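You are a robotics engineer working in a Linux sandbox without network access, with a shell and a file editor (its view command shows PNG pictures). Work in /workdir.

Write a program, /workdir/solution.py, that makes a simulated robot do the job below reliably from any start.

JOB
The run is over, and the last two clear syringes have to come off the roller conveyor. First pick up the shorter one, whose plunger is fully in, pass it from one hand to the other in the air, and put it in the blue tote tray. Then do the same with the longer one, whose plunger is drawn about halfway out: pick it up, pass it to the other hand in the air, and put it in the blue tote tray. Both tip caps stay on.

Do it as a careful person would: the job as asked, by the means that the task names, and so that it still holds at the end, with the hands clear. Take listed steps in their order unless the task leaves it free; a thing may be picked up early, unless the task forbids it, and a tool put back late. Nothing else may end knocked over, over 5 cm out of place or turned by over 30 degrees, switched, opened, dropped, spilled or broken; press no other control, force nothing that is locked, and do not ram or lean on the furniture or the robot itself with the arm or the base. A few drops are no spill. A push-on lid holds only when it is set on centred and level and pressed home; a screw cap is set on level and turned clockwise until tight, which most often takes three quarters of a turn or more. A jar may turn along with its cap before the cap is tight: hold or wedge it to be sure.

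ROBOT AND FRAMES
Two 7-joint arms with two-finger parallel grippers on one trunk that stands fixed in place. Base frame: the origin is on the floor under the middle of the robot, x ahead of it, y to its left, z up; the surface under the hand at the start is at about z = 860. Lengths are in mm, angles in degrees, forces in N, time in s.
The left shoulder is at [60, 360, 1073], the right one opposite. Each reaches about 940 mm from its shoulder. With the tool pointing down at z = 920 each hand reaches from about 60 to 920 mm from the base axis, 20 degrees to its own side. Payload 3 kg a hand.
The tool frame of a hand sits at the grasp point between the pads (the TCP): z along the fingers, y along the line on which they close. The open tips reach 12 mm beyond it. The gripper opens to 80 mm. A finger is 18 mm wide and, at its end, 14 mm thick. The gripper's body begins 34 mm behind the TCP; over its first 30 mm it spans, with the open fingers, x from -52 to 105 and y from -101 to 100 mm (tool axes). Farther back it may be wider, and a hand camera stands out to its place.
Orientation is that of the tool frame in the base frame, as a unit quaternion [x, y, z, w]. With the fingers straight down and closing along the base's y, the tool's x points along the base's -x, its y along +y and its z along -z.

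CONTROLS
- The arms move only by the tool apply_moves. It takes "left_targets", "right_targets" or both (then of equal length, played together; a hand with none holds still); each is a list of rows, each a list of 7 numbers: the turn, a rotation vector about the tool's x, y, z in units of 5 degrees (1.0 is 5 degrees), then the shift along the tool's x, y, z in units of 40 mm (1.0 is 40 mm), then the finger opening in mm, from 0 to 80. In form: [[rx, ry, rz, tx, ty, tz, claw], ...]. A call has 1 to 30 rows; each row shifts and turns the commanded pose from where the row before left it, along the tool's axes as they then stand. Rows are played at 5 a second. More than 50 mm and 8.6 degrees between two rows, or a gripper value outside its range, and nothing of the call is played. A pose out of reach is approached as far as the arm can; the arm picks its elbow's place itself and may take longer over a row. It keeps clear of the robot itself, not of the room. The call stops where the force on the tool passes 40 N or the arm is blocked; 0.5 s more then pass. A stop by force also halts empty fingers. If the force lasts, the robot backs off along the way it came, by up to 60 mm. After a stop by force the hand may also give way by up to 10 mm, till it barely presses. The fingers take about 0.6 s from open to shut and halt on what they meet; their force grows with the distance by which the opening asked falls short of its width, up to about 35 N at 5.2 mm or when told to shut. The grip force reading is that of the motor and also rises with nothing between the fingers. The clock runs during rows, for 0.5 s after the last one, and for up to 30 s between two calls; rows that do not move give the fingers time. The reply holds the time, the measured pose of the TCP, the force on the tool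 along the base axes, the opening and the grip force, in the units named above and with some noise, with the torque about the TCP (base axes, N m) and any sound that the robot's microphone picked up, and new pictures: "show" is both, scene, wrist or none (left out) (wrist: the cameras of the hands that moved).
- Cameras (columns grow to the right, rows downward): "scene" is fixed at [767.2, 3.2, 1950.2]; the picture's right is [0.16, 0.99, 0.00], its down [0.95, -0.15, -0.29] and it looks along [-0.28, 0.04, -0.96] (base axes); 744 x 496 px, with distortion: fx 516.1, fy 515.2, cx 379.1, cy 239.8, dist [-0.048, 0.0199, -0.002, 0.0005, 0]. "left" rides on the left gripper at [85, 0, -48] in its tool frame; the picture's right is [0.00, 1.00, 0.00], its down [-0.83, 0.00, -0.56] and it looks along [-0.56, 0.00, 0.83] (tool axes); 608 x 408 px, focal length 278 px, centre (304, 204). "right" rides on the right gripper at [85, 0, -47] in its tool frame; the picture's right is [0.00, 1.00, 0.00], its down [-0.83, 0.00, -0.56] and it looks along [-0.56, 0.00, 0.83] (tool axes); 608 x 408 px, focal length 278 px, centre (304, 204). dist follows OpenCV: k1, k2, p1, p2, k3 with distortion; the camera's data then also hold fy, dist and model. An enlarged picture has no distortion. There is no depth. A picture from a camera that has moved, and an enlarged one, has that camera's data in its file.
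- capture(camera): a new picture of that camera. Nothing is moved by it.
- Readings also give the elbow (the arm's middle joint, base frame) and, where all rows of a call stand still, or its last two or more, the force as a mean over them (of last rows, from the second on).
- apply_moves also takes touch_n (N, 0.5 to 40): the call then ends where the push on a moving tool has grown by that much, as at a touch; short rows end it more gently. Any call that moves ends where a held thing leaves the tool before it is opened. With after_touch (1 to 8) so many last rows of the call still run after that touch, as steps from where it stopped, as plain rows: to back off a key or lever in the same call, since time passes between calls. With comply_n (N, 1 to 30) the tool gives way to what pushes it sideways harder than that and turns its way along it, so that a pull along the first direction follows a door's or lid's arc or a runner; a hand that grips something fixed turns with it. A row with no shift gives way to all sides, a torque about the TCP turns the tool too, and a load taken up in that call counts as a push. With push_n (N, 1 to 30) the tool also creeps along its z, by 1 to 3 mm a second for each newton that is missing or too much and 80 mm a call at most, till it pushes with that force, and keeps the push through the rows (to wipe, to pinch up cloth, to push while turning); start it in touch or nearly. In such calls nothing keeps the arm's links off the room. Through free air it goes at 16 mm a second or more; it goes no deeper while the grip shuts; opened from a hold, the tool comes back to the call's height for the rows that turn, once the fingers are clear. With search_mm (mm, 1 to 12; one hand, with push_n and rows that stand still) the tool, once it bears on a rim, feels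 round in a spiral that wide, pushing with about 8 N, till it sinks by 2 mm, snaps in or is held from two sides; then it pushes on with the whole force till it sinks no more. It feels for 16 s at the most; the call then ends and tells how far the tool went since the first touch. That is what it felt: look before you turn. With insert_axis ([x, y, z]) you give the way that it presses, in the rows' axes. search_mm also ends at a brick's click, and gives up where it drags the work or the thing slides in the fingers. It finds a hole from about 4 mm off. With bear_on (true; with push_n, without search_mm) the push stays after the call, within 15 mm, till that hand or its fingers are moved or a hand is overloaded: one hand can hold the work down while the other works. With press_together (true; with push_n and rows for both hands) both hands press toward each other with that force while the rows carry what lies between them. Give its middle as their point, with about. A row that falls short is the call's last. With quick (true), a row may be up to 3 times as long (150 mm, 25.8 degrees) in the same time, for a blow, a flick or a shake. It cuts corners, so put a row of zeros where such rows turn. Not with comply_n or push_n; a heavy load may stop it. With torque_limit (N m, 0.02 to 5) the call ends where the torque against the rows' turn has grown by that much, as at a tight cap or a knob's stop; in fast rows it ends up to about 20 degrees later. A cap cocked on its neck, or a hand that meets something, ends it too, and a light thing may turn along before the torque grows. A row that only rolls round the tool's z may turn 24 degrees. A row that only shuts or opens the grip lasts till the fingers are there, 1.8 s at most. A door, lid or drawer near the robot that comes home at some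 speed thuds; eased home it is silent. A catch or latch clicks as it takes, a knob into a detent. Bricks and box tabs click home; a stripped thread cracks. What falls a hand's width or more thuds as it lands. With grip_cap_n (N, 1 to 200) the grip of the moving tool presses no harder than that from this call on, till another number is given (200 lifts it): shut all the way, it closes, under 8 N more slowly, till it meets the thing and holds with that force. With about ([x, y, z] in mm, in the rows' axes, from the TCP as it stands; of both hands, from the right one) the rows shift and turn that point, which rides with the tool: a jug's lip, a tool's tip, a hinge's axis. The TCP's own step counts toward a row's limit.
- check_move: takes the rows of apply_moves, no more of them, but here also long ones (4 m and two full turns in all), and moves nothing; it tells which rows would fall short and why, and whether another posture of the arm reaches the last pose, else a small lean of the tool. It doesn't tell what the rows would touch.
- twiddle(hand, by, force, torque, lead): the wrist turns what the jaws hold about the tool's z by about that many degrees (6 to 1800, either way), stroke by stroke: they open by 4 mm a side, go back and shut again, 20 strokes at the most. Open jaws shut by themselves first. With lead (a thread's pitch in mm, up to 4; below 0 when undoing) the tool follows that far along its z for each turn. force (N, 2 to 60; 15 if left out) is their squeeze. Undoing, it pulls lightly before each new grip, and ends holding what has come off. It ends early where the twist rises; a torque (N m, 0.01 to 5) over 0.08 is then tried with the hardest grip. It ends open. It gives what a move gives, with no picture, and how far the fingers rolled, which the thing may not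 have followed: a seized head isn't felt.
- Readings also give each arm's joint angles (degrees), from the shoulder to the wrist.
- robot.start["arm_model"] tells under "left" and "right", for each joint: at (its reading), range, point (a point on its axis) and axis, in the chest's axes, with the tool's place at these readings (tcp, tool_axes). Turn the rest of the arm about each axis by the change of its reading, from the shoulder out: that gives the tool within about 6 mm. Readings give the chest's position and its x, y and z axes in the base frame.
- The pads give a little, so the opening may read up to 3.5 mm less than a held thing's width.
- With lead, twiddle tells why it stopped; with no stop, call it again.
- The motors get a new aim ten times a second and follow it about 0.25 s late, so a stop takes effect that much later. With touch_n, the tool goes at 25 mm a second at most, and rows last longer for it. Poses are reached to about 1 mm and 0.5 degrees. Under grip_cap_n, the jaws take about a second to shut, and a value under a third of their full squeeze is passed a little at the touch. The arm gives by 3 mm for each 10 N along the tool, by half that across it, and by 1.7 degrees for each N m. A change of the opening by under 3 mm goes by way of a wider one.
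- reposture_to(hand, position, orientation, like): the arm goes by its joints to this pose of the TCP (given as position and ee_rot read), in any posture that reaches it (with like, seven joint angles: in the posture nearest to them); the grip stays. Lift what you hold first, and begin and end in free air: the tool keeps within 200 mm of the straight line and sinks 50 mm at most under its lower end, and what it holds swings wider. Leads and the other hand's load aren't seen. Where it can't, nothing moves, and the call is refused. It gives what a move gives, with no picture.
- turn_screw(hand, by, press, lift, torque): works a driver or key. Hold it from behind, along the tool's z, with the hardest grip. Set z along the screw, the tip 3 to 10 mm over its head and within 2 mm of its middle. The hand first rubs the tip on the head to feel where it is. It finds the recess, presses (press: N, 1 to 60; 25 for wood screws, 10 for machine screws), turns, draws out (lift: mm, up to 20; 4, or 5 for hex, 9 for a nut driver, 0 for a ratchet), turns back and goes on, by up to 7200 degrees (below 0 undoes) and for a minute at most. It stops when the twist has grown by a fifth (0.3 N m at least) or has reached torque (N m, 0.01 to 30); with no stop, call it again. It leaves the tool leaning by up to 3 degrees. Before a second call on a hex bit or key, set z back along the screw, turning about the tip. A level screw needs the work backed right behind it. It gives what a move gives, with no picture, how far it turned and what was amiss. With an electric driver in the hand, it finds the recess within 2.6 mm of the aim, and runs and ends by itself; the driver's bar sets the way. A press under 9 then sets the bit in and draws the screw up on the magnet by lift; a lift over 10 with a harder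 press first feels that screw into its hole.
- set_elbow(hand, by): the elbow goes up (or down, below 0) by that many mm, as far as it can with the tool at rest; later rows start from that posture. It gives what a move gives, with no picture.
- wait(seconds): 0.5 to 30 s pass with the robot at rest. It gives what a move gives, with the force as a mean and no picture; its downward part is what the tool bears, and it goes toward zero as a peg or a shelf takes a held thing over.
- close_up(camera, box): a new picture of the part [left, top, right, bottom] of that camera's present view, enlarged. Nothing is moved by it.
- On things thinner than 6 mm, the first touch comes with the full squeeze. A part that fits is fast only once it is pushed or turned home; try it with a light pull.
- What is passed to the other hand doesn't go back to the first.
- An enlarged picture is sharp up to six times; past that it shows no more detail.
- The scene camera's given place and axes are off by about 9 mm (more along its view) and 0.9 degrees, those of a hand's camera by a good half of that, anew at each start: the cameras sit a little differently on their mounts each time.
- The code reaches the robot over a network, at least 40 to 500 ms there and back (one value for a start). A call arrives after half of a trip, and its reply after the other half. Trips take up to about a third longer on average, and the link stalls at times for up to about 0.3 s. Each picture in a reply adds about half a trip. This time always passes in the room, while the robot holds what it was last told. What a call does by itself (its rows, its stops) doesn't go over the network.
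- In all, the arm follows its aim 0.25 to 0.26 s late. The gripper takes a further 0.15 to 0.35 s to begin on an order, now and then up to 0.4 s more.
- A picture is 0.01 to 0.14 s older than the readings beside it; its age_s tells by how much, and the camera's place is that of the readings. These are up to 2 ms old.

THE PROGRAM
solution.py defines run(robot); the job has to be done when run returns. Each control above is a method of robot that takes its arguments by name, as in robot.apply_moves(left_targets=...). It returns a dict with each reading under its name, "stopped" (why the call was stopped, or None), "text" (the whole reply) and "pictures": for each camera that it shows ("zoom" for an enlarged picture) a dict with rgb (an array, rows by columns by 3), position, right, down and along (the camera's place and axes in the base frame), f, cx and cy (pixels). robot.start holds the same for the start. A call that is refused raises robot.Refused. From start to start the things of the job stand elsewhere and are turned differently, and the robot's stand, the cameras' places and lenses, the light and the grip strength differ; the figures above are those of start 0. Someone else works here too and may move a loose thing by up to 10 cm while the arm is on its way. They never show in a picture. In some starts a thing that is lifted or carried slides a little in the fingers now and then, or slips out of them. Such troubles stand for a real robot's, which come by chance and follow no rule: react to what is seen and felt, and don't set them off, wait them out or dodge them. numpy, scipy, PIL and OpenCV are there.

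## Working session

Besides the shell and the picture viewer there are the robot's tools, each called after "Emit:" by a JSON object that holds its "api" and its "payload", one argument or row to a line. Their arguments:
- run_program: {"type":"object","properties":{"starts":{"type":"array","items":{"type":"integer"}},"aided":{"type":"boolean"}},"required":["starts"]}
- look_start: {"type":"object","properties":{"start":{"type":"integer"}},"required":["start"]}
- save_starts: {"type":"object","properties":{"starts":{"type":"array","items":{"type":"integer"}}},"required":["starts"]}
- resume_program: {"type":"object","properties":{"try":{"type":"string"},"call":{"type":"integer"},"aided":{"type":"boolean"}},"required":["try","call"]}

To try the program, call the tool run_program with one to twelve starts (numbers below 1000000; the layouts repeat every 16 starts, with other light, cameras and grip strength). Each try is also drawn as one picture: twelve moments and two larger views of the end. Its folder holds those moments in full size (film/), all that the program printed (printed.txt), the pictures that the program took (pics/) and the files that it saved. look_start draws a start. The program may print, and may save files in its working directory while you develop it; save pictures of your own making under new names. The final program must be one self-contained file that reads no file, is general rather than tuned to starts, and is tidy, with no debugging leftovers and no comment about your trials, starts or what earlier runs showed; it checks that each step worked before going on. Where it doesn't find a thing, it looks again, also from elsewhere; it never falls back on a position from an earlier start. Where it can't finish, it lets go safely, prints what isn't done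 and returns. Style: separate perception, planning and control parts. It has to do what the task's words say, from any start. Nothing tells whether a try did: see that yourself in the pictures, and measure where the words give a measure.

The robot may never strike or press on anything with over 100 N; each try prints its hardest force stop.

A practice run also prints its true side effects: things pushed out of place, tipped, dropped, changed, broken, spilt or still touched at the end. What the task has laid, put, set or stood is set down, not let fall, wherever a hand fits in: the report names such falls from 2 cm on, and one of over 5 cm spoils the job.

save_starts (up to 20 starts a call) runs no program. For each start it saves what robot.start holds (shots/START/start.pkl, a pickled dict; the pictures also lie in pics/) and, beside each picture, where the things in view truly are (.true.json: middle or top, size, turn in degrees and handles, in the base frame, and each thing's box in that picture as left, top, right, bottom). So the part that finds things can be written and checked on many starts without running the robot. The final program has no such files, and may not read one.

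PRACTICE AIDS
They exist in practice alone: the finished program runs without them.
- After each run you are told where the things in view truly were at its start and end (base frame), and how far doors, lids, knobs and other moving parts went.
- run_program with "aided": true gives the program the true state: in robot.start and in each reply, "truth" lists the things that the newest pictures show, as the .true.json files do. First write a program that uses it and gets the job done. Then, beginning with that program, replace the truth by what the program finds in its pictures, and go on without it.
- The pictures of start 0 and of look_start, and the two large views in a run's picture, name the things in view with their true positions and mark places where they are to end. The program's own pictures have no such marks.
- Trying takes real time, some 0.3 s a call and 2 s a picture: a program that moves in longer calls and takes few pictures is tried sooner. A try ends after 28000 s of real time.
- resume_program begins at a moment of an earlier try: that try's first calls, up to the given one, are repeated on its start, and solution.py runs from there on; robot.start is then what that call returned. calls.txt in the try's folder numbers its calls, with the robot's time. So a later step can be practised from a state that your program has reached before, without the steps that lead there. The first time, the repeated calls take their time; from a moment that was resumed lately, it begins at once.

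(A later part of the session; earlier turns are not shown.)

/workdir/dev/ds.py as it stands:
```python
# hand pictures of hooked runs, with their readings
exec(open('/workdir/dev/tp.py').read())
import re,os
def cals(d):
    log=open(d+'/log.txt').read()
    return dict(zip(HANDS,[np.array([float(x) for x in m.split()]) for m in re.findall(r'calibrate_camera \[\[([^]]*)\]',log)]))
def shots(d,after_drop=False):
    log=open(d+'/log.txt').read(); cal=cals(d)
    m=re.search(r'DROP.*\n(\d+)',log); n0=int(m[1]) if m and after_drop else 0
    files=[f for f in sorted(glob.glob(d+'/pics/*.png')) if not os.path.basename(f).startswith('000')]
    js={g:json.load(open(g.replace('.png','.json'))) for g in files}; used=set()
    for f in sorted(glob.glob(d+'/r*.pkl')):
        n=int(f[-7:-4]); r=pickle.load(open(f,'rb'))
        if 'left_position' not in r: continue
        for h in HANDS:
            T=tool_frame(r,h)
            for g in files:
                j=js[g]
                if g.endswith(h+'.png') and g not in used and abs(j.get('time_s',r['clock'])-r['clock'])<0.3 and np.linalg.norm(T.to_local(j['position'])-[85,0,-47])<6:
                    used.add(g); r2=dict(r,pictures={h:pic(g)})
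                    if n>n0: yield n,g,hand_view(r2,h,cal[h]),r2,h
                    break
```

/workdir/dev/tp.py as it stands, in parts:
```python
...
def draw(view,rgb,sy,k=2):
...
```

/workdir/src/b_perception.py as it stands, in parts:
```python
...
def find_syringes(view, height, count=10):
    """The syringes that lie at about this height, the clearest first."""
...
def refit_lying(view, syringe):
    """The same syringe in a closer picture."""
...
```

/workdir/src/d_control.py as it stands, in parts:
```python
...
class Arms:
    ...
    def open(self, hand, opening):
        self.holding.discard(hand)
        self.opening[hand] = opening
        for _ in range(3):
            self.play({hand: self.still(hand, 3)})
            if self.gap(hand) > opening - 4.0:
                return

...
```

Emit:
{"api": "run_program", "payload": {
  "starts": [150,166,182,198,139,155],
  "aided": true
}}

```text
start 150: the program ran to its end; ended at 204 s after 85 calls; force stops 0; side effects: none; picture: runs/028_start150/film.png
truly, at the start (base frame, mm): syringe middle [321.0, -668.0, 890.0], turned 0.0 degrees; blue tote tray middle [443.0, -262.0, 883.0], turned -119.0 degrees; syringe middle [163.0, -669.0, 890.0], turned -180.0 degrees; tip cap middle [321.0, -602.0, 891.0], turned 0.0 degrees; syringe plunger middle [321.0, -689.0, 890.0], slid to -0.0 (shut 0.0, open 66.0); tip cap middle [162.0, -603.0, 890.0], turned -180.0 degrees; batch card middle [580.0, -263.0, 860.0], turned 94.0 degrees; roller chain middle [147.0, -660.0, 879.0], slid to -0.0 (shut -4.0, open 36.0); conveyor emergency stop middle [720.0, -342.0, 951.0], slid to 0.0 (shut 0.0, open 8.0); kitchen scale middle [775.0, -180.0, 869.0], turned 90.0 degrees; speed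 dial middle [733.0, -410.0, 933.0], turned to 50.0 degrees (shut 0.0, open 100.0); syringe plunger middle [163.0, -725.0, 890.0], slid to 35.0 (shut 0.0, open 66.0)
truly, at the end (base frame, mm): syringe middle [436.0, -294.0, 875.0], turned -118.0 degrees; blue tote tray middle [443.0, -262.0, 883.0], turned -119.0 degrees; syringe middle [450.0, -231.0, 875.0], turned 60.0 degrees; syringe plunger middle [454.0, -304.0, 876.0], slid to 0.0 (shut 0.0, open 66.0); speed dial middle [733.0, -410.0, 933.0], turned to 50.0 degrees (shut 0.0, open 100.0); conveyor emergency stop middle [720.0, -342.0, 951.0], slid to 0.0 (shut 0.0, open 8.0); syringe plunger middle [499.0, -259.0, 878.0], slid to 35.0 (shut 0.0, open 66.0); tip cap middle [379.0, -261.0, 872.0], turned -118.0 degrees; batch card middle [580.0, -263.0, 860.0], turned 94.0 degrees; conveyor start button middle [818.0, -520.0, 929.0], slid to -0.0 (shut 0.0, open 4.0); conveyor stop button middle [818.0, -478.0, 929.0], slid to -0.0 (shut 0.0, open 4.0); jog button middle [818.0, -436.0, 929.0], slid to -0.0 (shut 0.0, open 4.0)
truly, parts that move: syringe plunger slides from 0 (shut) to 66 (open) mm: -0 at the start, -0 to 35 on the way, 35 at the end; roller chain slides from -4 (shut) to 36 (open) mm: -0 at the start, -0 to -0 on the way, -0 at the end; conveyor emergency stop slides from 0 (shut) to 8 (open) mm: 0 at the start, 0 to 0 on the way, 0 at the end; speed dial turns from 0 (shut) to 100 (open) degrees: 50 at the start, 50 to 50 on the way, 50 at the end; conveyor start button slides from 0 (shut) to 4 (open) mm: -0 at the start, -0 to -0 on the way, -0 at the end; conveyor stop button slides from 0 (shut) to 4 (open) mm: -0 at the start, -0 to -0 on the way, -0 at the end; jog button slides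 from 0 (shut) to 4 (open) mm: -0 at the start, -0 to -0 on the way, -0 at the end; syringe box lid turns from 0 (shut) to 125 (open) degrees: 110.2 at the start, 110.2 to 110.2 on the way, 110.2 at the end
The shorter syringe is in the tray, with its cap on.
The longer syringe is in the tray, with its cap on.

start 166: the program ran to its end; ended at 233 s after 86 calls; force stops 0; side effects: none; picture: runs/028_start166/film.png
truly, at the start (base frame, mm): syringe middle [321.0, -668.0, 890.0], turned 0.0 degrees; blue tote tray middle [443.0, -262.0, 883.0], turned -119.0 degrees; syringe middle [163.0, -669.0, 890.0], turned -180.0 degrees; tip cap middle [321.0, -602.0, 891.0], turned 0.0 degrees; tip cap middle [162.0, -603.0, 890.0], turned -180.0 degrees; syringe plunger middle [321.0, -689.0, 890.0], slid to -0.0 (shut 0.0, open 66.0); batch card middle [580.0, -263.0, 860.0], turned 94.0 degrees; roller chain middle [147.0, -660.0, 879.0], slid to -0.0 (shut -4.0, open 36.0); syringe plunger middle [163.0, -725.0, 890.0], slid to 35.0 (shut 0.0, open 66.0); kitchen scale middle [775.0, -180.0, 869.0], turned 90.0 degrees
truly, at the end (base frame, mm): syringe middle [437.0, -291.0, 875.0], turned -119.0 degrees; blue tote tray middle [443.0, -262.0, 883.0], turned -119.0 degrees; syringe middle [458.0, -239.0, 875.0], turned 59.0 degrees; syringe plunger middle [455.0, -301.0, 876.0], slid to 0.0 (shut 0.0, open 66.0); speed dial middle [733.0, -410.0, 933.0], turned to 50.0 degrees (shut 0.0, open 100.0); conveyor emergency stop middle [720.0, -342.0, 951.0], slid to 0.0 (shut 0.0, open 8.0); syringe plunger middle [506.0, -266.0, 878.0], slid to 35.0 (shut 0.0, open 66.0); tip cap middle [380.0, -258.0, 872.0], turned -119.0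 degrees; batch card middle [580.0, -263.0, 860.0], turned 94.0 degrees; conveyor start button middle [818.0, -520.0, 929.0], slid to -0.0 (shut 0.0, open 4.0); conveyor stop button middle [818.0, -478.0, 929.0], slid to -0.0 (shut 0.0, open 4.0); jog button middle [818.0, -436.0, 929.0], slid to -0.0 (shut 0.0, open 4.0)
truly, parts that move: syringe plunger slides from 0 (shut) to 66 (open) mm: -0 at the start, -0 to 35 on the way, 35 at the end; roller chain slides from -4 (shut) to 36 (open) mm: -0 at the start, -0 to -0 on the way, -0 at the end; speed dial turns from 0 (shut) to 100 (open) degrees: 50 at the start, 50 to 50 on the way, 50 at the end; conveyor emergency stop slides from 0 (shut) to 8 (open) mm: 0 at the start, 0 to 0 on the way, 0 at the end; conveyor start button slides from 0 (shut) to 4 (open) mm: -0 at the start, -0 to -0 on the way, -0 at the end; conveyor stop button slides from 0 (shut) to 4 (open) mm: -0 at the start, -0 to -0 on the way, -0 at the end; jog button slides from 0 (shut) to 4 (open) mm: -0 at the start, -0 to -0 on the way, -0 at the end; kitchen scale tare button slides from 0 (shut) to 2 (open) mm: -0 at the start, -0 to -0 on the way, -0 at the end
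The shorter syringe is in the tray, with its cap on.
The longer syringe is in the tray, with its cap on.

start 182: the program ran to its end; ended at 221 s after 84 calls; force stops 0; side effects: none; picture: runs/028_start182/film.png
truly, at the start (base frame, mm): syringe middle [321.0, -668.0, 890.0], turned 0.0 degrees; blue tote tray middle [443.0, -262.0, 883.0], turned -119.0 degrees; syringe middle [163.0, -669.0, 890.0], turned -180.0 degrees; tip cap middle [321.0, -602.0, 891.0], turned 0.0 degrees; batch card middle [580.0, -263.0, 860.0], turned 94.0 degrees; syringe plunger middle [321.0, -689.0, 890.0], slid to -0.0 (shut 0.0, open 66.0); tip cap middle [162.0, -603.0, 890.0], turned -180.0 degrees; conveyor emergency stop middle [720.0, -342.0, 951.0], slid to 0.0 (shut 0.0, open 8.0); kitchen scale middle [775.0, -180.0, 869.0], turned 90.0 degrees; roller chain middle [147.0, -660.0, 879.0], slid to -0.0 (shut -4.0, open 36.0); syringe plunger middle [163.0, -725.0, 890.0], slid to 35.0 (shut 0.0, open 66.0); speed dial middle [733.0, -410.0, 933.0], turned to 50.0 degrees (shut 0.0, open 100.0)
truly, at the end (base frame, mm): syringe middle [435.0, -289.0, 875.0], turned -118.0 degrees; blue tote tray middle [443.0, -262.0, 883.0], turned -119.0 degrees; syringe middle [450.0, -235.0, 875.0], turned 60.0 degrees; syringe plunger middle [453.0, -299.0, 876.0], slid to 0.0 (shut 0.0, open 66.0); speed dial middle [733.0, -410.0, 933.0], turned to 50.0 degrees (shut 0.0, open 100.0); conveyor emergency stop middle [720.0, -342.0, 951.0], slid to 0.0 (shut 0.0, open 8.0); syringe plunger middle [499.0, -262.0, 878.0], slid to 35.0 (shut 0.0, open 66.0); tip cap middle [377.0, -256.0, 872.0], turned -118.0 degrees; batch card middle [580.0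, -263.0, 860.0], turned 94.0 degrees; conveyor start button middle [818.0, -520.0, 929.0], slid to -0.0 (shut 0.0, open 4.0); conveyor stop button middle [818.0, -478.0, 929.0], slid to -0.0 (shut 0.0, open 4.0); jog button middle [818.0, -436.0, 929.0], slid to -0.0 (shut 0.0, open 4.0)
truly, parts that move: syringe plunger slides from 0 (shut) to 66 (open) mm: -0 at the start, -0 to 35 on the way, 35 at the end; conveyor emergency stop slides from 0 (shut) to 8 (open) mm: 0 at the start, 0 to 0 on the way, 0 at the end; roller chain slides from -4 (shut) to 36 (open) mm: -0 at the start, -0 to -0 on the way, -0 at the end; speed dial turns from 0 (shut) to 100 (open) degrees: 50 at the start, 50 to 50 on the way, 50 at the end; conveyor start button slides from 0 (shut) to 4 (open) mm: -0 at the start, -0 to -0 on the way, -0 at the end; conveyor stop button slides from 0 (shut) to 4 (open) mm: -0 at the start, -0 to -0 on the way, -0 at the end; jog button slides from 0 (shut) to 4 (open) mm: -0 at the start, -0 to -0 on the way, -0 at the end; line main switch turns from 0 (shut) to 90 (open) degrees: 90 at the start, 90 to 90 on the way, 90 at the end
The shorter syringe is in the tray, with its cap on.
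The longer syringe is in the tray, with its cap on.

start 198: the program ran to its end; ended at 378 s after 119 calls; force stops 0; side effects: none; picture: runs/028_start198/film.png
truly, at the start (base frame, mm): syringe middle [321.0, -668.0, 890.0], turned 0.0 degrees; blue tote tray middle [443.0, -262.0, 883.0], turned -119.0 degrees; syringe middle [163.0, -669.0, 890.0], turned -180.0 degrees; tip cap middle [321.0, -602.0, 891.0], turned 0.0 degrees; syringe plunger middle [321.0, -689.0, 890.0], slid to -0.0 (shut 0.0, open 66.0); tip cap middle [162.0, -603.0, 890.0], turned -180.0 degrees; roller chain middle [147.0, -660.0, 879.0], slid to -0.0 (shut -4.0, open 36.0); batch card middle [580.0, -263.0, 860.0], turned 94.0 degrees; conveyor emergency stop middle [720.0, -342.0, 951.0], slid to 0.0 (shut 0.0, open 8.0); speed dial middle [733.0, -410.0, 933.0], turned to 50.0 degrees (shut 0.0, open 100.0); syringe plunger middle [163.0, -725.0, 890.0], slid to 35.0 (shut 0.0, open 66.0)
truly, at the end (base frame, mm): syringe middle [435.0, -289.0, 875.0], turned -118.0 degrees; blue tote tray middle [443.0, -262.0, 883.0], turned -119.0 degrees; syringe middle [163.0, -669.0, 890.0], turned -180.0 degrees; syringe plunger middle [454.0, -299.0, 876.0], slid to 0.0 (shut 0.0, open 66.0); speed dial middle [733.0, -410.0, 933.0], turned to 50.0 degrees (shut 0.0, open 100.0); conveyor emergency stop middle [720.0, -342.0, 951.0], slid to 0.0 (shut 0.0, open 8.0); tip cap middle [378.0, -257.0, 872.0], turned -118.0 degrees; batch card middle [580.0, -263.0, 860.0], turned 94.0 degrees; conveyor start button middle [818.0, -520.0, 929.0], slid to -0.0 (shut 0.0, open 4.0); tip cap middle [162.0, -603.0, 890.0], turned -180.0 degrees; conveyor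 stop button middle [818.0, -478.0, 929.0], slid to -0.0 (shut 0.0, open 4.0)
truly, parts that move: syringe plunger slides from 0 (shut) to 66 (open) mm: -0 at the start, -0 to 35 on the way, 0 at the end; roller chain slides from -4 (shut) to 36 (open) mm: -0 at the start, -0 to -0 on the way, -0 at the end; conveyor emergency stop slides from 0 (shut) to 8 (open) mm: 0 at the start, 0 to 0 on the way, 0 at the end; speed dial turns from 0 (shut) to 100 (open) degrees: 50 at the start, 50 to 50 on the way, 50 at the end; conveyor start button slides from 0 (shut) to 4 (open) mm: -0 at the start, -0 to -0 on the way, -0 at the end; conveyor stop button slides from 0 (shut) to 4 (open) mm: -0 at the start, -0 to -0 on the way, -0 at the end; jog button slides from 0 (shut) to 4 (open) mm: -0 at the start, -0 to -0 on the way, -0 at the end; kitchen scale tare button slides from 0 (shut) to 2 (open) mm: -0 at the start, -0 to -0 on the way, -0 at the end
Stopped: it was not found within reach.
The shorter syringe is in the tray, with its cap on.
Not done: the longer syringe has not been passed over and put in the tray.

start 139: the program ran to its end; ended at 222 s after 85 calls; force stops 0; side effects: none; picture: runs/028_start139/film.png
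truly, at the start (base frame, mm): syringe middle [735.0, -281.0, 890.0], turned 45.0 degrees; blue tote tray middle [388.0, 214.0, 882.0], turned 26.0 degrees; syringe middle [623.0, -394.0, 890.0], turned -135.0 degrees; batch card middle [652.0, 168.0, 860.0], turned 139.0 degrees; tip cap middle [688.0, -234.0, 891.0], turned 45.0 degrees
truly, at the end (base frame, mm): syringe middle [366.0, 195.0, 875.0], turned -152.0 degrees; blue tote tray middle [388.0, 214.0, 882.0], turned 26.0 degrees; syringe middle [412.0, 234.0, 875.0], turned 27.0 degrees; roller chain middle [606.0, -399.0, 879.0], slid to -0.0 (shut -4.0, open 36.0); tip cap middle [381.0, 292.0, 872.0], turned 27.0 degrees; kitchen scale tare button middle [733.0, 485.0, 879.0], slid to -0.0 (shut 0.0, open 2.0); kitchen scale middle [711.0, 385.0, 869.0], turned 135.0 degrees; tip cap middle [336.0, 254.0, 872.0], turned -152.0 degrees
truly, parts that move: kitchen scale tare button slides from 0 (shut) to 2 (open) mm: -0 at the start, -0 to -0 on the way, -0 at the end; roller chain slides from -4 (shut) to 36 (open) mm: -0 at the start, -0 to -0 on the way, -0 at the end; syringe plunger slides from 0 (shut) to 66 (open) mm: 35 at the start, -0 to 35 on the way, 0 at the end; speed dial turns from 0 (shut) to 100 (open) degrees: 50 at the start, 50 to 50 on the way, 50 at the end; conveyor emergency stop slides from 0 (shut) to 8 (open) mm: 0 at the start, 0 to 0 on the way, 0 at the end; line main switch turns from 0 (shut) to 90 (open) degrees: 90 at the start, 90 to 90 on the way, 90 at the end
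The shorter syringe is in the tray, with its cap on.
The longer syringe is in the tray, with its cap on.

start 155: the program ran to its end; ended at 225 s after 85 calls; force stops 0; side effects: none; picture: runs/028_start155/film.png
truly, at the start (base frame, mm): syringe middle [735.0, -281.0, 890.0], turned 45.0 degrees; blue tote tray middle [388.0, 214.0, 882.0], turned 26.0 degrees; syringe middle [623.0, -394.0, 890.0], turned -135.0 degrees; batch card middle [652.0, 168.0, 860.0], turned 139.0 degrees; kitchen scale middle [711.0, 385.0, 869.0], turned 135.0 degrees; kitchen scale tare button middle [733.0, 485.0, 879.0], slid to -0.0 (shut 0.0, open 2.0); conveyor emergency stop middle [786.0, 232.0, 951.0], slid to 0.0 (shut 0.0, open 8.0)
truly, at the end (base frame, mm): syringe middle [368.0, 194.0, 875.0], turned -153.0 degrees; blue tote tray middle [388.0, 214.0, 882.0], turned 26.0 degrees; syringe middle [410.0, 233.0, 875.0], turned 25.0 degrees; roller chain middle [606.0, -399.0, 879.0], slid to 0.0 (shut -4.0, open 36.0); tip cap middle [381.0, 293.0, 872.0], turned 25.0 degrees; kitchen scale tare button middle [733.0, 485.0, 879.0], slid to -0.0 (shut 0.0, open 2.0); kitchen scale middle [711.0, 385.0, 869.0], turned 135.0 degrees; tip cap middle [339.0, 253.0, 872.0], turned -153.0 degrees
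truly, parts that move: kitchen scale tare button slides from 0 (shut) to 2 (open) mm: -0 at the start, -0 to -0 on the way, -0 at the end; conveyor emergency stop slides from 0 (shut) to 8 (open) mm: 0 at the start, 0 to 0 on the way, 0 at the end; roller chain slides from -4 (shut) to 36 (open) mm: -0 at the start, -0 to -0 on the way, 0 at the end; syringe plunger slides from 0 (shut) to 66 (open) mm: 35 at the start, -0 to 35 on the way, -0 at the end; speed dial turns from 0 (shut) to 100 (open) degrees: 50 at the start, 50 to 50 on the way, 50 at the end; line main switch turns from 0 (shut) to 90 (open) degrees: 90 at the start, 90 to 90 on the way, 90 at the end
The shorter syringe is in the tray, with its cap on.
The longer syringe is in the tray, with its cap on.
```

```bash
cd /workdir; sed 's/ J\[.*E\[[^]]*\]//' runs/028_start198/log.txt | grep -v 'truth' | awk '/## pick_up/{s=1} /## transfer longer/{s=0} !s' | cut -c1-220; cat > dev/show.py <<'E'
exec(open('/workdir/dev/ds.py').read())
d=sys.argv[1]; ns=[int(a) for a in sys.argv[2:]]; out=[]
for n,g,v,r,h in shots(d):
    if n in ns: out.append(draw(v,r['pictures'][h]['rgb'],[refit_lying(v,s) for s in find_syringes(v,882)],1))
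if len(out)%2: out.append(out[0]*0)
Image.fromarray(np.vstack([np.hstack(out[i:i+2]) for i in range(0,len(out),2)])).save('/tmp/m.png')
E
```

```text
1 apply l n3 t1.5 p[ 484.7  -23.9 1201.8] g33.7 F[-0.2  1.1  0.3]   
2 repos l n0 t4.1 p[ 469.5  520.5 1189.8] g33.7 F[-0.1 -0.4 -0.6] {'hand': 'left'}  
3 apply r n3 t6.0 p[ 373.5 -463.8 1156.8] g34.1 F[0.2 0.5 0.3]   
4 repos r n0 t7.5 p[ 470.3 -520.  1190.1] g34.1 F[ 0.5 -0.4  0.7] {'hand': 'right'}  
5 apply l n1 t8.4 p[ 469.9  520.2 1189.8] g33.7 F[ 0.4 -0.1 -0.5] {'show': 'wrist'}  
5 apply r n1 t8.4 p[ 470.  -519.8 1190.2] g34.1 F[-1.   0.7  0.9] {'show': 'wrist'}  
   = calibrate_camera [[-2.3 -2.2  2.6  0.   0.  -0.3] 0.69]
   = calibrate_camera [[ 5.5  2.  11.6  0.   0.  -0.6] 0.68]
6 capture {'camera': 'scene'}
   = find_tray <T[ 444.  -251.4  905. ] yaw151 q0.50>
   = find_tray <T[ 431.8 -267.1  905. ] yaw150 q0.64>
   = find_syringes [<[ 163.2 -687.3  880. ] yaw-89 p0 d33 q0.63> <[ 322.7 -684.8  874. ] yaw-89 p0 d0 q0.53>]
   = find_syringes [<[ 163.7 -687.1  881. ] yaw-89 p0 d33 q0.64> <[ 323.7 -684.1  875.5] yaw-89 p0 d0 q0.63>]
## transfer shorter
## locate shorter [right left] None
7 repos r n0 t30.4 p[ 323.3 -671.3 1080. ] g34.1 F[-1.  -0.3 -0.5] {'hand': 'right'}  
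8 apply r n3 t31.7 p[ 323.7 -671.1 1010.6] g34.1 F[0.  0.2 0.2]   
9 apply r n1 t32.7 p[ 323.9 -671.3 1010.5] g34.1 F[0.4 0.6 0.1] {'show': 'wrist'}  
   = find_syringes []
10 apply r n3 t39.2 p[ 323.6 -670.1 1080. ] g34.1 F[-0.4  0.2  0.6]   
11 repos r n0 t41.5 p[ 469.9 -520.  1190.1] g34.1 F[ 0.2 -0.3  0.9] {'hand': 'right'}  
12 capture {'camera': 'scene'}
   = find_syringes [<[ 163.4 -687.1  880.5] yaw-89 p0 d33 q0.63> <[ 323.2 -684.4  875.5] yaw-89 p0 d0 q0.58>]
13 repos r n0 t51.7 p[ 322.6 -671.6 1080.4] g34.1 F[ 0.3  0.7 -1.1] {'hand': 'right'}  
14 apply r n3 t53.0 p[ 322.7 -671.7 1010.1] g34.1 F[-0.2 -0.1 -1.4]   
15 apply r n1 t53.9 p[ 322.6 -671.7 1010.3] g34.1 F[ 0.6 -0.7 -0.1] {'show': 'wrist'}  
   = find_syringes [<[ 320.3 -668.4  886.8] yaw-90 p0 d1 q0.66>]
   = refit_lying <[ 320.3 -668.3  886.9] yaw-90 p-1 d0 q0.66>
   = free_stations [22.00 -12.00 40.00 -28.00]
## transfer longer
## locate longer [right left] None
51 repos l n0 t139.5 p[ 470.1  520.4 1189.9] g27.8 F[ 0.1 -1.1  0. ] {'hand': 'left'}  
52 repos r n0 t141.9 p[ 162.8 -673.8 1079.9] g44.9 F[-1.   0.3 -0.1] {'hand': 'right'}  
53 apply r n3 t143.2 p[ 163.9 -674.1 1015.3] g34.3 F[ 0.   0.2 -0.4]   
54 apply r n1 t144.1 p[ 164.  -674.3 1015.3] g34.3 F[-0.4  0.4  0.7] {'show': 'wrist'}  
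   = find_syringes []
55 apply r n3 t150.5 p[ 163.2 -673.9 1080. ] g34.3 F[ 0.2 -0.3  0.3]   
56 repos r n0 t153.0 p[ 469.8 -519.7 1189.6] g34.3 F[-0.1 -0.3 -0.3] {'hand': 'right'}  
57 capture {'camera': 'scene'}
   = find_syringes [<[ 435.4 -297.5  869.5] yaw-28 p0 d2 q0.76> <[ 162.4 -687.6  878. ] yaw-89 p0 d33 q0.63>]
58 repos r n0 t162.8 p[ 161.8 -674.6 1080. ] g34.3 F[0.3 0.6 0.1] {'hand': 'right'}  
59 apply r n3 t164.1 p[ 162.1 -674.8 1013.4] g34.3 F[-0.7  0.2  0. ]   
60 apply r n1 t165.1 p[ 162.2 -674.7 1013.4] g34.3 F[ 0.4  0.5 -0.5] {'show': 'wrist'}  
   = find_syringes []
   = find_changes [<[ 329.4 -675.   882. ] yaw92 p0 d0 q0.00> <[ 329.4 -675.   882. ] yaw-88 p0 d0 q0.00> <[ 330.5 -556.   882. ] yaw17 p0 d0 q0.00> <[ 330.5 -556.   882. ] yaw-163 p0 d0 q0.00> <[ 285.9 -442.4  882. ] ya
61 apply r n3 t171.4 p[ 163.1 -675.4 1079. ] g34.3 F[0.6 0.1 0.1]   
62 repos r n0 t176.3 p[ 330.1 -687.8 1079.8] g34.3 F[ 0.8  0.3 -0.2] {'hand': 'right'}  
63 apply r n3 t177.6 p[ 330.3 -687.5 1017.8] g34.3 F[-0.5  0.8  0. ]   
64 apply r n1 t178.5 p[ 330.2 -687.7 1017.2] g34.3 F[ 0.2  0.4 -0.7] {'show': 'wrist'}  
   = find_strays [<[ 354.3 -656.6  876.2] yaw-89 p-15 d0 q0.78> <[ 321.7 -657.1  877. ] yaw-90 p-15 d0 q0.71> <[ 336.  -654.7  875.5] yaw-90 p-15 d0 q0.45> <[ 303.7 -668.6  876.8] yaw91 p-10 d35 q0.21>]
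65 apply r n3 t185.2 p[ 329.6 -688.1 1080.1] g34.3 F[-0.3 -0.5 -1.1]   
66 repos r n0 t190.3 p[ 328.8 -662.1 1079.9] g34.3 F[0.7 0.1 0.2] {'hand': 'right'}  
67 apply r n3 t191.6 p[ 328.2 -660.6 1017.7] g34.3 F[ 0.9  0.4 -0.3]   
68 apply r n1 t192.6 p[ 328.4 -660.7 1017.4] g34.3 F[-0.9 -0.5 -1. ] {'show': 'wrist'}  
   = find_strays [<[ 352.2 -659.1  884. ] yaw90 p-6 d0 q0.72> <[ 317.2 -645.2  888.8] yaw-91 p-12 d35 q0.33> <[ 297.5 -650.8  893.5] yaw-92 p-11 d15 q0.30> <[ 334.  -683.1  864.2] yaw-92 p-13 d5 q0.09>]
69 apply r n3 t199.0 p[ 329.  -661.4 1080. ] g34.3 F[-0.2  0.5 -0.2]   
70 repos r n0 t202.1 p[ 318.1 -560.2 1080.2] g34.3 F[ 0.6 -0.1  0.2] {'hand': 'right'}  
71 apply r n3 t203.4 p[ 319.1 -559.7 1016.6] g34.3 F[0.6 0.1 0.3]   
72 apply r n1 t204.3 p[ 318.9 -559.8 1016.9] g34.3 F[-0.1  0.1  0.4] {'show': 'wrist'}  
   = find_strays [<[ 324.1 -588.8  910.2] yaw-1 p-5 d37 q0.25> <[ 302.5 -570.1  883. ] yaw3 p-11 d0 q0.18>]
73 apply r n1 t210.6 p[ 308.  -562.1 1017.2] g34.3 F[-0.2 -0.3  1.1]   
74 apply r n1 t211.5 p[ 308.1 -562.4 1017.3] g34.3 F[ 1.5 -0.3  0. ] {'show': 'wrist'}  
   = find_strays [<[ 311.9 -589.4  909.2] yaw-1 p-7 d47 q0.24> <[ 308.5 -546.5  884. ] yaw-1 p-3 d23 q0.17> <[ 363.  -571.5  886.5] yaw3 p1 d55 q0.12>]
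75 apply r n3 t217.6 p[ 307.6 -561.9 1079.5] g34.3 F[0.7 0.3 0.3]   
76 repos r n0 t219.1 p[ 274.4 -448.9 1080.6] g34.3 F[ 0.  -0.7  0.4] {'hand': 'right'}  
77 apply r n3 t220.7 p[ 274.3 -447.2 1016.4] g34.3 F[-0.2  1.1  0.1]   
78 repos r n0 t223.1 p[ 274.2 -446.9 1016.1] g34.3 F[ 0.5  0.4 -0.4] {'hand': 'right'}  
79 apply r n1 t224.0 p[ 274.2 -446.9 1016.2] g34.3 F[-0.2 -0.3  0.1] {'show': 'wrist'}  
   = find_strays [<[ 283.4 -482.8  870.8] yaw-141 p-1 d0 q0.15> <[ 265.6 -462.2  874.8] yaw-130 p-1 d36 q0.11> <[ 280.2 -418.2  871. ] yaw48 p-3 d52 q0.11> <[ 251.5 -418.4  874.8] yaw49 p-2 d32 q0.07>]
80 apply r n1 t229.6 p[ 265.8 -454.4 1017.5] g34.3 F[ 0.1 -1.2  0.6]   
81 repos r n0 t232.2 p[ 265.7 -454.5 1017.8] g34.3 F[0.2 0.6 0.2] {'hand': 'right'}  
82 apply r n1 t233.1 p[ 265.8 -454.2 1017.9] g34.3 F[-0.5 -1.   0.6] {'show': 'wrist'}  
   = find_strays [<[ 291.1 -470.8  877. ] yaw50 p3 d44 q0.10> <[ 263.5 -445.9  884.8] yaw44 p-4 d55 q0.10> <[ 252.9 -420.9  887. ] yaw-131 p-11 d34 q0.10> <[ 281.6 -453.6  882. ] yaw46 p10 d50 q0.09>]
83 apply r n3 t239.4 p[ 265.3 -454.7 1079.8] g34.3 F[-0.4  0.1  0.1]   
84 repos r n0 t243.5 p[ 461.8 -316.4 1079.8] g34.3 F[0.4 0.  0.1] {'hand': 'right'}  
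85 apply r n3 t244.8 p[ 462.6 -316.5 1017.6] g34.3 F[ 0.   0.2 -0.3]   
86 apply r n1 t245.7 p[ 462.6 -316.6 1017.2] g34.3 F[ 0.6 -0.5 -0.2] {'show': 'wrist'}  
   = find_strays [<[ 439.2 -289.4  883.5] yaw-29 p5 d5 q0.90>]
87 apply r n3 t252.2 p[ 462.  -316.6 1079.5] g34.3 F[ 0.4 -0.7 -0.8]   
88 repos r n0 t257.3 p[ 436.  -312.4 1079.7] g34.3 F[-0.1 -0.4  0.8] {'hand': 'right'}  
89 apply r n3 t258.7 p[ 436.7 -311.2 1017. ] g34.3 F[-0.1  0.5  0.3]   
90 apply r n1 t259.6 p[ 436.7 -311.3 1017.1] g34.3 F[-0.1  0.3 -0.5] {'show': 'wrist'}  
   = find_strays [<[ 434.9 -289.6  875.5] yaw-28 p-1 d0 q0.95> <[ 421.  -348.2  884. ] yaw-29 p-6 d1 q0.18>]
91 apply r n3 t265.8 p[ 436.1 -311.1 1080.3] g34.3 F[ 0.3  0.  -0.4]   
92 repos r n0 t269.1 p[ 128.9 -753.8 1169.9] g34.3 F[-0.1  0.3 -0.4] {'hand': 'right'}  
93 apply r n1 t270.0 p[ 129.2 -753.8 1170.3] g34.3 F[ 0.1 -0.6 -0.9] {'show': 'wrist'}  
   = find_syringes [<[ 213.8 -687.9  870.2] yaw92 p0 d0 q0.32>]
94 repos r n0 t277.0 p[ 357.4 -657.2 1169.8] g34.3 F[-0.5 -0.8  0.2] {'hand': 'right'}  
95 apply r n1 t278.0 p[ 357.1 -657.1 1169.7] g34.3 F[ 0.1 -0.6  0.8] {'show': 'wrist'}  
   = find_syringes []
96 repos r n0 t285.7 p[ 529.8 -359.4 1169.8] g34.3 F[ 0.1 -0.4 -0.6] {'hand': 'right'}  
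97 apply r n1 t286.6 p[ 529.7 -359.9 1169.9] g34.3 F[0.3 0.7 0.2] {'show': 'wrist'}  
   = find_syringes []
98 repos r n0 t294.0 p[ 470.2 -520.3 1190.4] g34.3 F[-0.5  0.5 -0.1] {'hand': 'right'}  
99 repos l n0 t297.1 p[ 270.    -3.9 1169.9] g27.8 F[-0.3 -0.7  0.4] {'hand': 'left'}  
100 apply l n1 t298.0 p[ 270.    -3.9 1169.9] g27.8 F[ 0.3  0.  -0.3] {'show': 'wrist'}  
   = find_syringes [<[ 431.8 -268.6  889. ] yaw-30 p0 d0 q0.86> <[ 370.  -357.5  880.2] yaw-32 p0 d48 q0.39>]
101 repos l n0 t308.3 p[ 469.9  520.7 1189.5] g27.8 F[-0.3  0.1 -0.3] {'hand': 'left'}  
102 repos r n0 t310.8 p[ 436.2  -95.6 1169.3] g34.3 F[ 0.3 -0.8 -0.2] {'hand': 'right'}  
103 apply r n1 t311.8 p[ 437.   -96.2 1169.7] g34.3 F[ 0.3 -0.1  0.8] {'show': 'wrist'}  
   = find_syringes []
104 repos r n0 t318.8 p[ 624.1 -155.3 1169.9] g34.3 F[-0.8 -0.4 -0.6] {'hand': 'right'}  
105 apply r n1 t319.7 p[ 623.6 -155.1 1170.3] g34.3 F[-0.1 -0.2 -1. ] {'show': 'wrist'}  
   = find_syringes [<[ 883.4 -447.5  882. ] yaw-90 p0 d45 q0.30>]
106 repos r n0 t326.7 p[ 269.8    3.7 1170.1] g34.3 F[-0.1  0.   0.3] {'hand': 'right'}  
107 apply r n1 t327.6 p[ 270.2    3.5 1169.9] g34.3 F[ 0.1 -0.3  0.5] {'show': 'wrist'}  
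   = find_syringes []
108 repos r n0 t335.6 p[ 470.3 -520.7 1189.8] g34.3 F[-0.2  0.2  1.2] {'hand': 'right'}  
109 repos l n0 t338.1 p[ 436.8   95.7 1169.8] g27.8 F[-0.8 -0.1  0.3] {'hand': 'left'}  
110 apply l n1 t339.1 p[ 437.1   96.1 1170.1] g27.8 F[0.  0.1 0.1] {'show': 'wrist'}  
   = find_syringes [<[ 439.8 -272.8  882. ] yaw-31 p0 d0 q0.86>]
111 repos l n0 t345.0 p[ 624.5  154.9 1169.8] g27.8 F[ 0.3 -0.3  0.4] {'hand': 'left'}  
112 apply l n1 t345.9 p[ 624.1  154.5 1170. ] g27.8 F[ 0.6  0.7 -0.9] {'show': 'wrist'}  
   = find_syringes []
113 repos l n0 t353.1 p[ 529.5  360.2 1169.4] g27.8 F[ 0.2 -0.2 -0.7] {'hand': 'left'}  
114 apply l n1 t354.1 p[ 529.9  360.2 1170. ] g27.8 F[ 0.2  0.1 -0.3] {'show': 'wrist'}  
   = find_syringes []
115 repos l n0 t361.6 p[ 356.9  657.2 1169.7] g27.8 F[ 0.4 -0.1 -0.6] {'hand': 'left'}  
116 apply l n1 t362.5 p[ 356.8  657.4 1169.7] g27.8 F[-0.3  0.5  0.3] {'show': 'wrist'}  
   = find_syringes []
117 repos l n0 t370.3 p[ 129.4  753.9 1170. ] g27.8 F[0.2 0.9 0.3] {'hand': 'left'}  
118 apply l n1 t371.2 p[ 129.6  753.7 1169.8] g27.8 F[-0.5 -0.9  0.3] {'show': 'wrist'}  
   = find_syringes []
!! locate it was not found within reach
!! transfer it was not found within reach
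## finish
119 repos l n0 t378.3 p[ 470.3  519.5 1189.7] g27.8 F[0.  0.2 0.3] {'hand': 'left'}  
```

```bash
cd /workdir; python dev/show.py runs/028_start198 9 15 54 60 93 95
```

```text
(no output)
```

View /tmp/m.png

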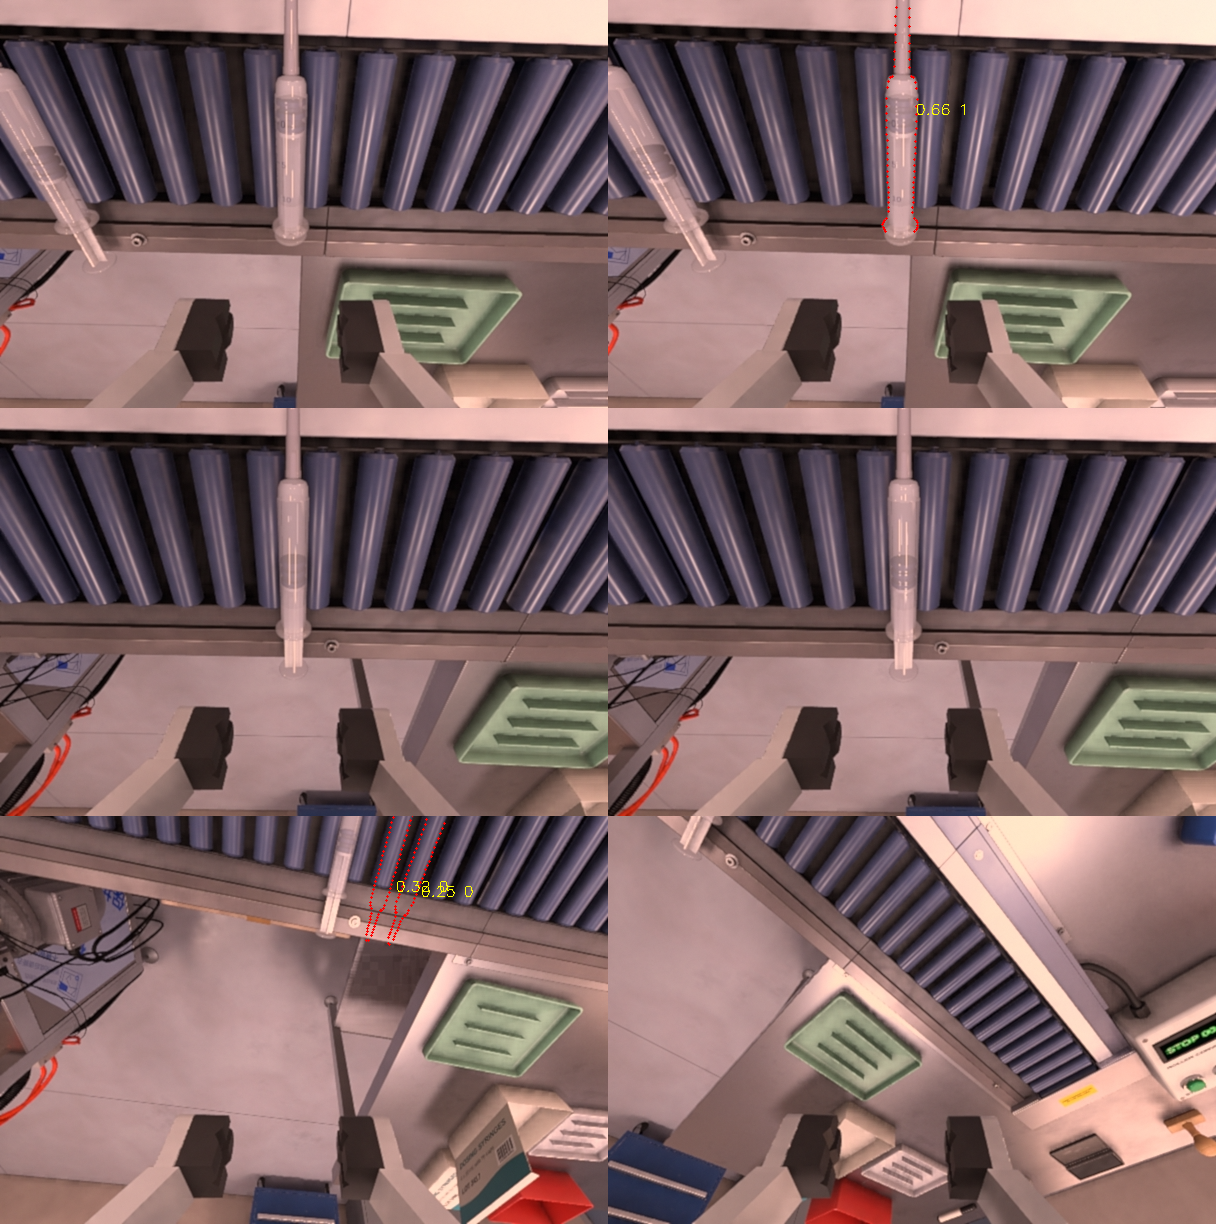

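Emit:
{"api": "save_starts", "payload": {
  "starts": [300,301,302,303,304,305,306,307,308,309,310,311,312,313,314,315,316,317,318,319]
}}

```text
shots/300: start.pkl, pics/000_scene.true.json, pics/000_right.true.json, pics/000_left.true.json
shots/301: start.pkl, pics/000_scene.true.json, pics/000_right.true.json, pics/000_left.true.json
shots/302: start.pkl, pics/000_scene.true.json, pics/000_right.true.json, pics/000_left.true.json
shots/303: start.pkl, pics/000_scene.true.json, pics/000_right.true.json, pics/000_left.true.json
shots/304: start.pkl, pics/000_scene.true.json, pics/000_right.true.json, pics/000_left.true.json
shots/305: start.pkl, pics/000_scene.true.json, pics/000_right.true.json, pics/000_left.true.json
shots/306: start.pkl, pics/000_scene.true.json, pics/000_right.true.json, pics/000_left.true.json
shots/307: start.pkl, pics/000_scene.true.json, pics/000_right.true.json, pics/000_left.true.json
shots/308: start.pkl, pics/000_scene.true.json, pics/000_right.true.json, pics/000_left.true.json
shots/309: start.pkl, pics/000_scene.true.json, pics/000_right.true.json, pics/000_left.true.json
shots/310: start.pkl, pics/000_scene.true.json, pics/000_right.true.json, pics/000_left.true.json
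shots/311: start.pkl, pics/000_scene.true.json, pics/000_right.true.json, pics/000_left.true.json
shots/312: start.pkl, pics/000_scene.true.json, pics/000_right.true.json, pics/000_left.true.json
shots/313: start.pkl, pics/000_scene.true.json, pics/000_right.true.json, pics/000_left.true.json
shots/314: start.pkl, pics/000_scene.true.json, pics/000_right.true.json, pics/000_left.true.json
shots/315: start.pkl, pics/000_scene.true.json, pics/000_right.true.json, pics/000_left.true.json
shots/316: start.pkl, pics/000_scene.true.json, pics/000_right.true.json, pics/000_left.true.json
shots/317: start.pkl, pics/000_scene.true.json, pics/000_right.true.json, pics/000_left.true.json
shots/318: start.pkl, pics/000_scene.true.json, pics/000_right.true.json, pics/000_left.true.json
shots/319: start.pkl, pics/000_scene.true.json, pics/000_right.true.json, pics/000_left.true.json
```

Emit:
{"api": "save_starts", "payload": {
  "starts": [320,321,322,323,324,325,326,327,328,329,330,331,332,333,334,335,336,337,338,339]
}}

```text
shots/320: start.pkl, pics/000_scene.true.json, pics/000_right.true.json, pics/000_left.true.json
shots/321: start.pkl, pics/000_scene.true.json, pics/000_right.true.json, pics/000_left.true.json
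shots/322: start.pkl, pics/000_scene.true.json, pics/000_right.true.json, pics/000_left.true.json
shots/323: start.pkl, pics/000_scene.true.json, pics/000_right.true.json, pics/000_left.true.json
shots/324: start.pkl, pics/000_scene.true.json, pics/000_right.true.json, pics/000_left.true.json
shots/325: start.pkl, pics/000_scene.true.json, pics/000_right.true.json, pics/000_left.true.json
shots/326: start.pkl, pics/000_scene.true.json, pics/000_right.true.json, pics/000_left.true.json
shots/327: start.pkl, pics/000_scene.true.json, pics/000_right.true.json, pics/000_left.true.json
shots/328: start.pkl, pics/000_scene.true.json, pics/000_right.true.json, pics/000_left.true.json
shots/329: start.pkl, pics/000_scene.true.json, pics/000_right.true.json, pics/000_left.true.json
shots/330: start.pkl, pics/000_scene.true.json, pics/000_right.true.json, pics/000_left.true.json
shots/331: start.pkl, pics/000_scene.true.json, pics/000_right.true.json, pics/000_left.true.json
shots/332: start.pkl, pics/000_scene.true.json, pics/000_right.true.json, pics/000_left.true.json
shots/333: start.pkl, pics/000_scene.true.json, pics/000_right.true.json, pics/000_left.true.json
shots/334: start.pkl, pics/000_scene.true.json, pics/000_right.true.json, pics/000_left.true.json
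shots/335: start.pkl, pics/000_scene.true.json, pics/000_right.true.json, pics/000_left.true.json
shots/336: start.pkl, pics/000_scene.true.json, pics/000_right.true.json, pics/000_left.true.json
shots/337: start.pkl, pics/000_scene.true.json, pics/000_right.true.json, pics/000_left.true.json
shots/338: start.pkl, pics/000_scene.true.json, pics/000_right.true.json, pics/000_left.true.json
shots/339: start.pkl, pics/000_scene.true.json, pics/000_right.true.json, pics/000_left.true.json
```

Emit:
{"api": "save_starts", "payload": {
  "starts": [340,341,342,343,344,345,346,347,348,349,350,351,352,353,354,355,356,357,358,359]
}}

```text
shots/340: start.pkl, pics/000_scene.true.json, pics/000_right.true.json, pics/000_left.true.json
shots/341: start.pkl, pics/000_scene.true.json, pics/000_right.true.json, pics/000_left.true.json
shots/342: start.pkl, pics/000_scene.true.json, pics/000_right.true.json, pics/000_left.true.json
shots/343: start.pkl, pics/000_scene.true.json, pics/000_right.true.json, pics/000_left.true.json
shots/344: start.pkl, pics/000_scene.true.json, pics/000_right.true.json, pics/000_left.true.json
shots/345: start.pkl, pics/000_scene.true.json, pics/000_right.true.json, pics/000_left.true.json
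shots/346: start.pkl, pics/000_scene.true.json, pics/000_right.true.json, pics/000_left.true.json
shots/347: start.pkl, pics/000_scene.true.json, pics/000_right.true.json, pics/000_left.true.json
shots/348: start.pkl, pics/000_scene.true.json, pics/000_right.true.json, pics/000_left.true.json
shots/349: start.pkl, pics/000_scene.true.json, pics/000_right.true.json, pics/000_left.true.json
shots/350: start.pkl, pics/000_scene.true.json, pics/000_right.true.json, pics/000_left.true.json
shots/351: start.pkl, pics/000_scene.true.json, pics/000_right.true.json, pics/000_left.true.json
shots/352: start.pkl, pics/000_scene.true.json, pics/000_right.true.json, pics/000_left.true.json
shots/353: start.pkl, pics/000_scene.true.json, pics/000_right.true.json, pics/000_left.true.json
shots/354: start.pkl, pics/000_scene.true.json, pics/000_right.true.json, pics/000_left.true.json
shots/355: start.pkl, pics/000_scene.true.json, pics/000_right.true.json, pics/000_left.true.json
shots/356: start.pkl, pics/000_scene.true.json, pics/000_right.true.json, pics/000_left.true.json
shots/357: start.pkl, pics/000_scene.true.json, pics/000_right.true.json, pics/000_left.true.json
shots/358: start.pkl, pics/000_scene.true.json, pics/000_right.true.json, pics/000_left.true.json
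shots/359: start.pkl, pics/000_scene.true.json, pics/000_right.true.json, pics/000_left.true.json
```

```bash
cd /workdir; cat dev/t4.py; ls shots | tr '\n' ' '
```

```text
exec(open('/workdir/dev/tp.py').read())
cal=pickle.load(open('dev/cal.pkl','rb'))
ims=[]
for s in range(16):
    d=pickle.load(open(f'shots/{s}/start.pkl','rb')); tr,sy,yaw=truth(s)
    for h in ('scene','right'):
        v=View(d['pictures'][h]) if h=='scene' else hand_view(d,h,cal[s,h])
        t=time.time(); F=find_syringes(v,885.) if h!='left' else []; t1=time.time()-t; T=find_tray(v); t2=time.time()-t-t1
        out=f'{s} {h[0]} '
        for f in F:
            k=int(np.argmin([flat_distance(f.frame.origin,c) for c in sy])); e=f.frame.origin-sy[k]
            da=(heading(f.frame.axes[:,0])-yaw+180)%360-180
            out+= (f'[{"SL"[k]} {e[0]:.0f},{e[1]:.0f},{e[2]:.0f} a{da:.0f} d{f.drawn:.0f} q{f.quality:.2f}]' if np.linalg.norm(e[:2])<70 else f'[FALSE q{f.quality:.2f}]')
        if 0: e=T.frame.origin[:2]-tr['centre'][:2]; out+=f' T {e[0]:.0f},{e[1]:.0f} a{(heading(T.frame.axes[:,0])-tr["yaw"])%180-90:.0f} q{T.quality:.2f}'
        print(out, '%.1f %.1f'%(t1,t2) if s==0 else '')
        cv2.imwrite(f'/tmp/f_{s}_{h}.png',draw(v,d['pictures'][h]['rgb'],F+([T] if T else []),1)[...,::-1])
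0 1 10 11 12 13 14 15 2 3 300 301 302 303 304 305 306 307 308 309 310 311 312 313 314 315 316 317 318 319 320 321 322 323 324 325 326 327 328 329 330 331 332 333 334 335 336 337 338 339 340 341 342 343 344 345 346 347 348 349 350 351 352 353 354 355 356 357 358 359 4 5 6 7 8 9 
```

```bash
cd /workdir; ls; ls src; wc -l src/*; cat dev/build.sh
```

```text
dev
pics
runs
shots
solution.py
src
src_v015
src_v018
src_v022
start0
a_head.py
b_perception.py
c_planning.py
d_control.py
e_job.py
  106 src/a_head.py
  419 src/b_perception.py
  214 src/c_planning.py
  143 src/d_control.py
  342 src/e_job.py
 1224 total
#!/bin/sh
cd /workdir; cat src/a_head.py src/b_perception.py src/c_planning.py src/d_control.py src/e_job.py > solution.py
for f in "$@"; do cat dev/$f.py >> solution.py; done
python -c "import ast;ast.parse(open('/workdir/solution.py').read())" && wc -l solution.py
```

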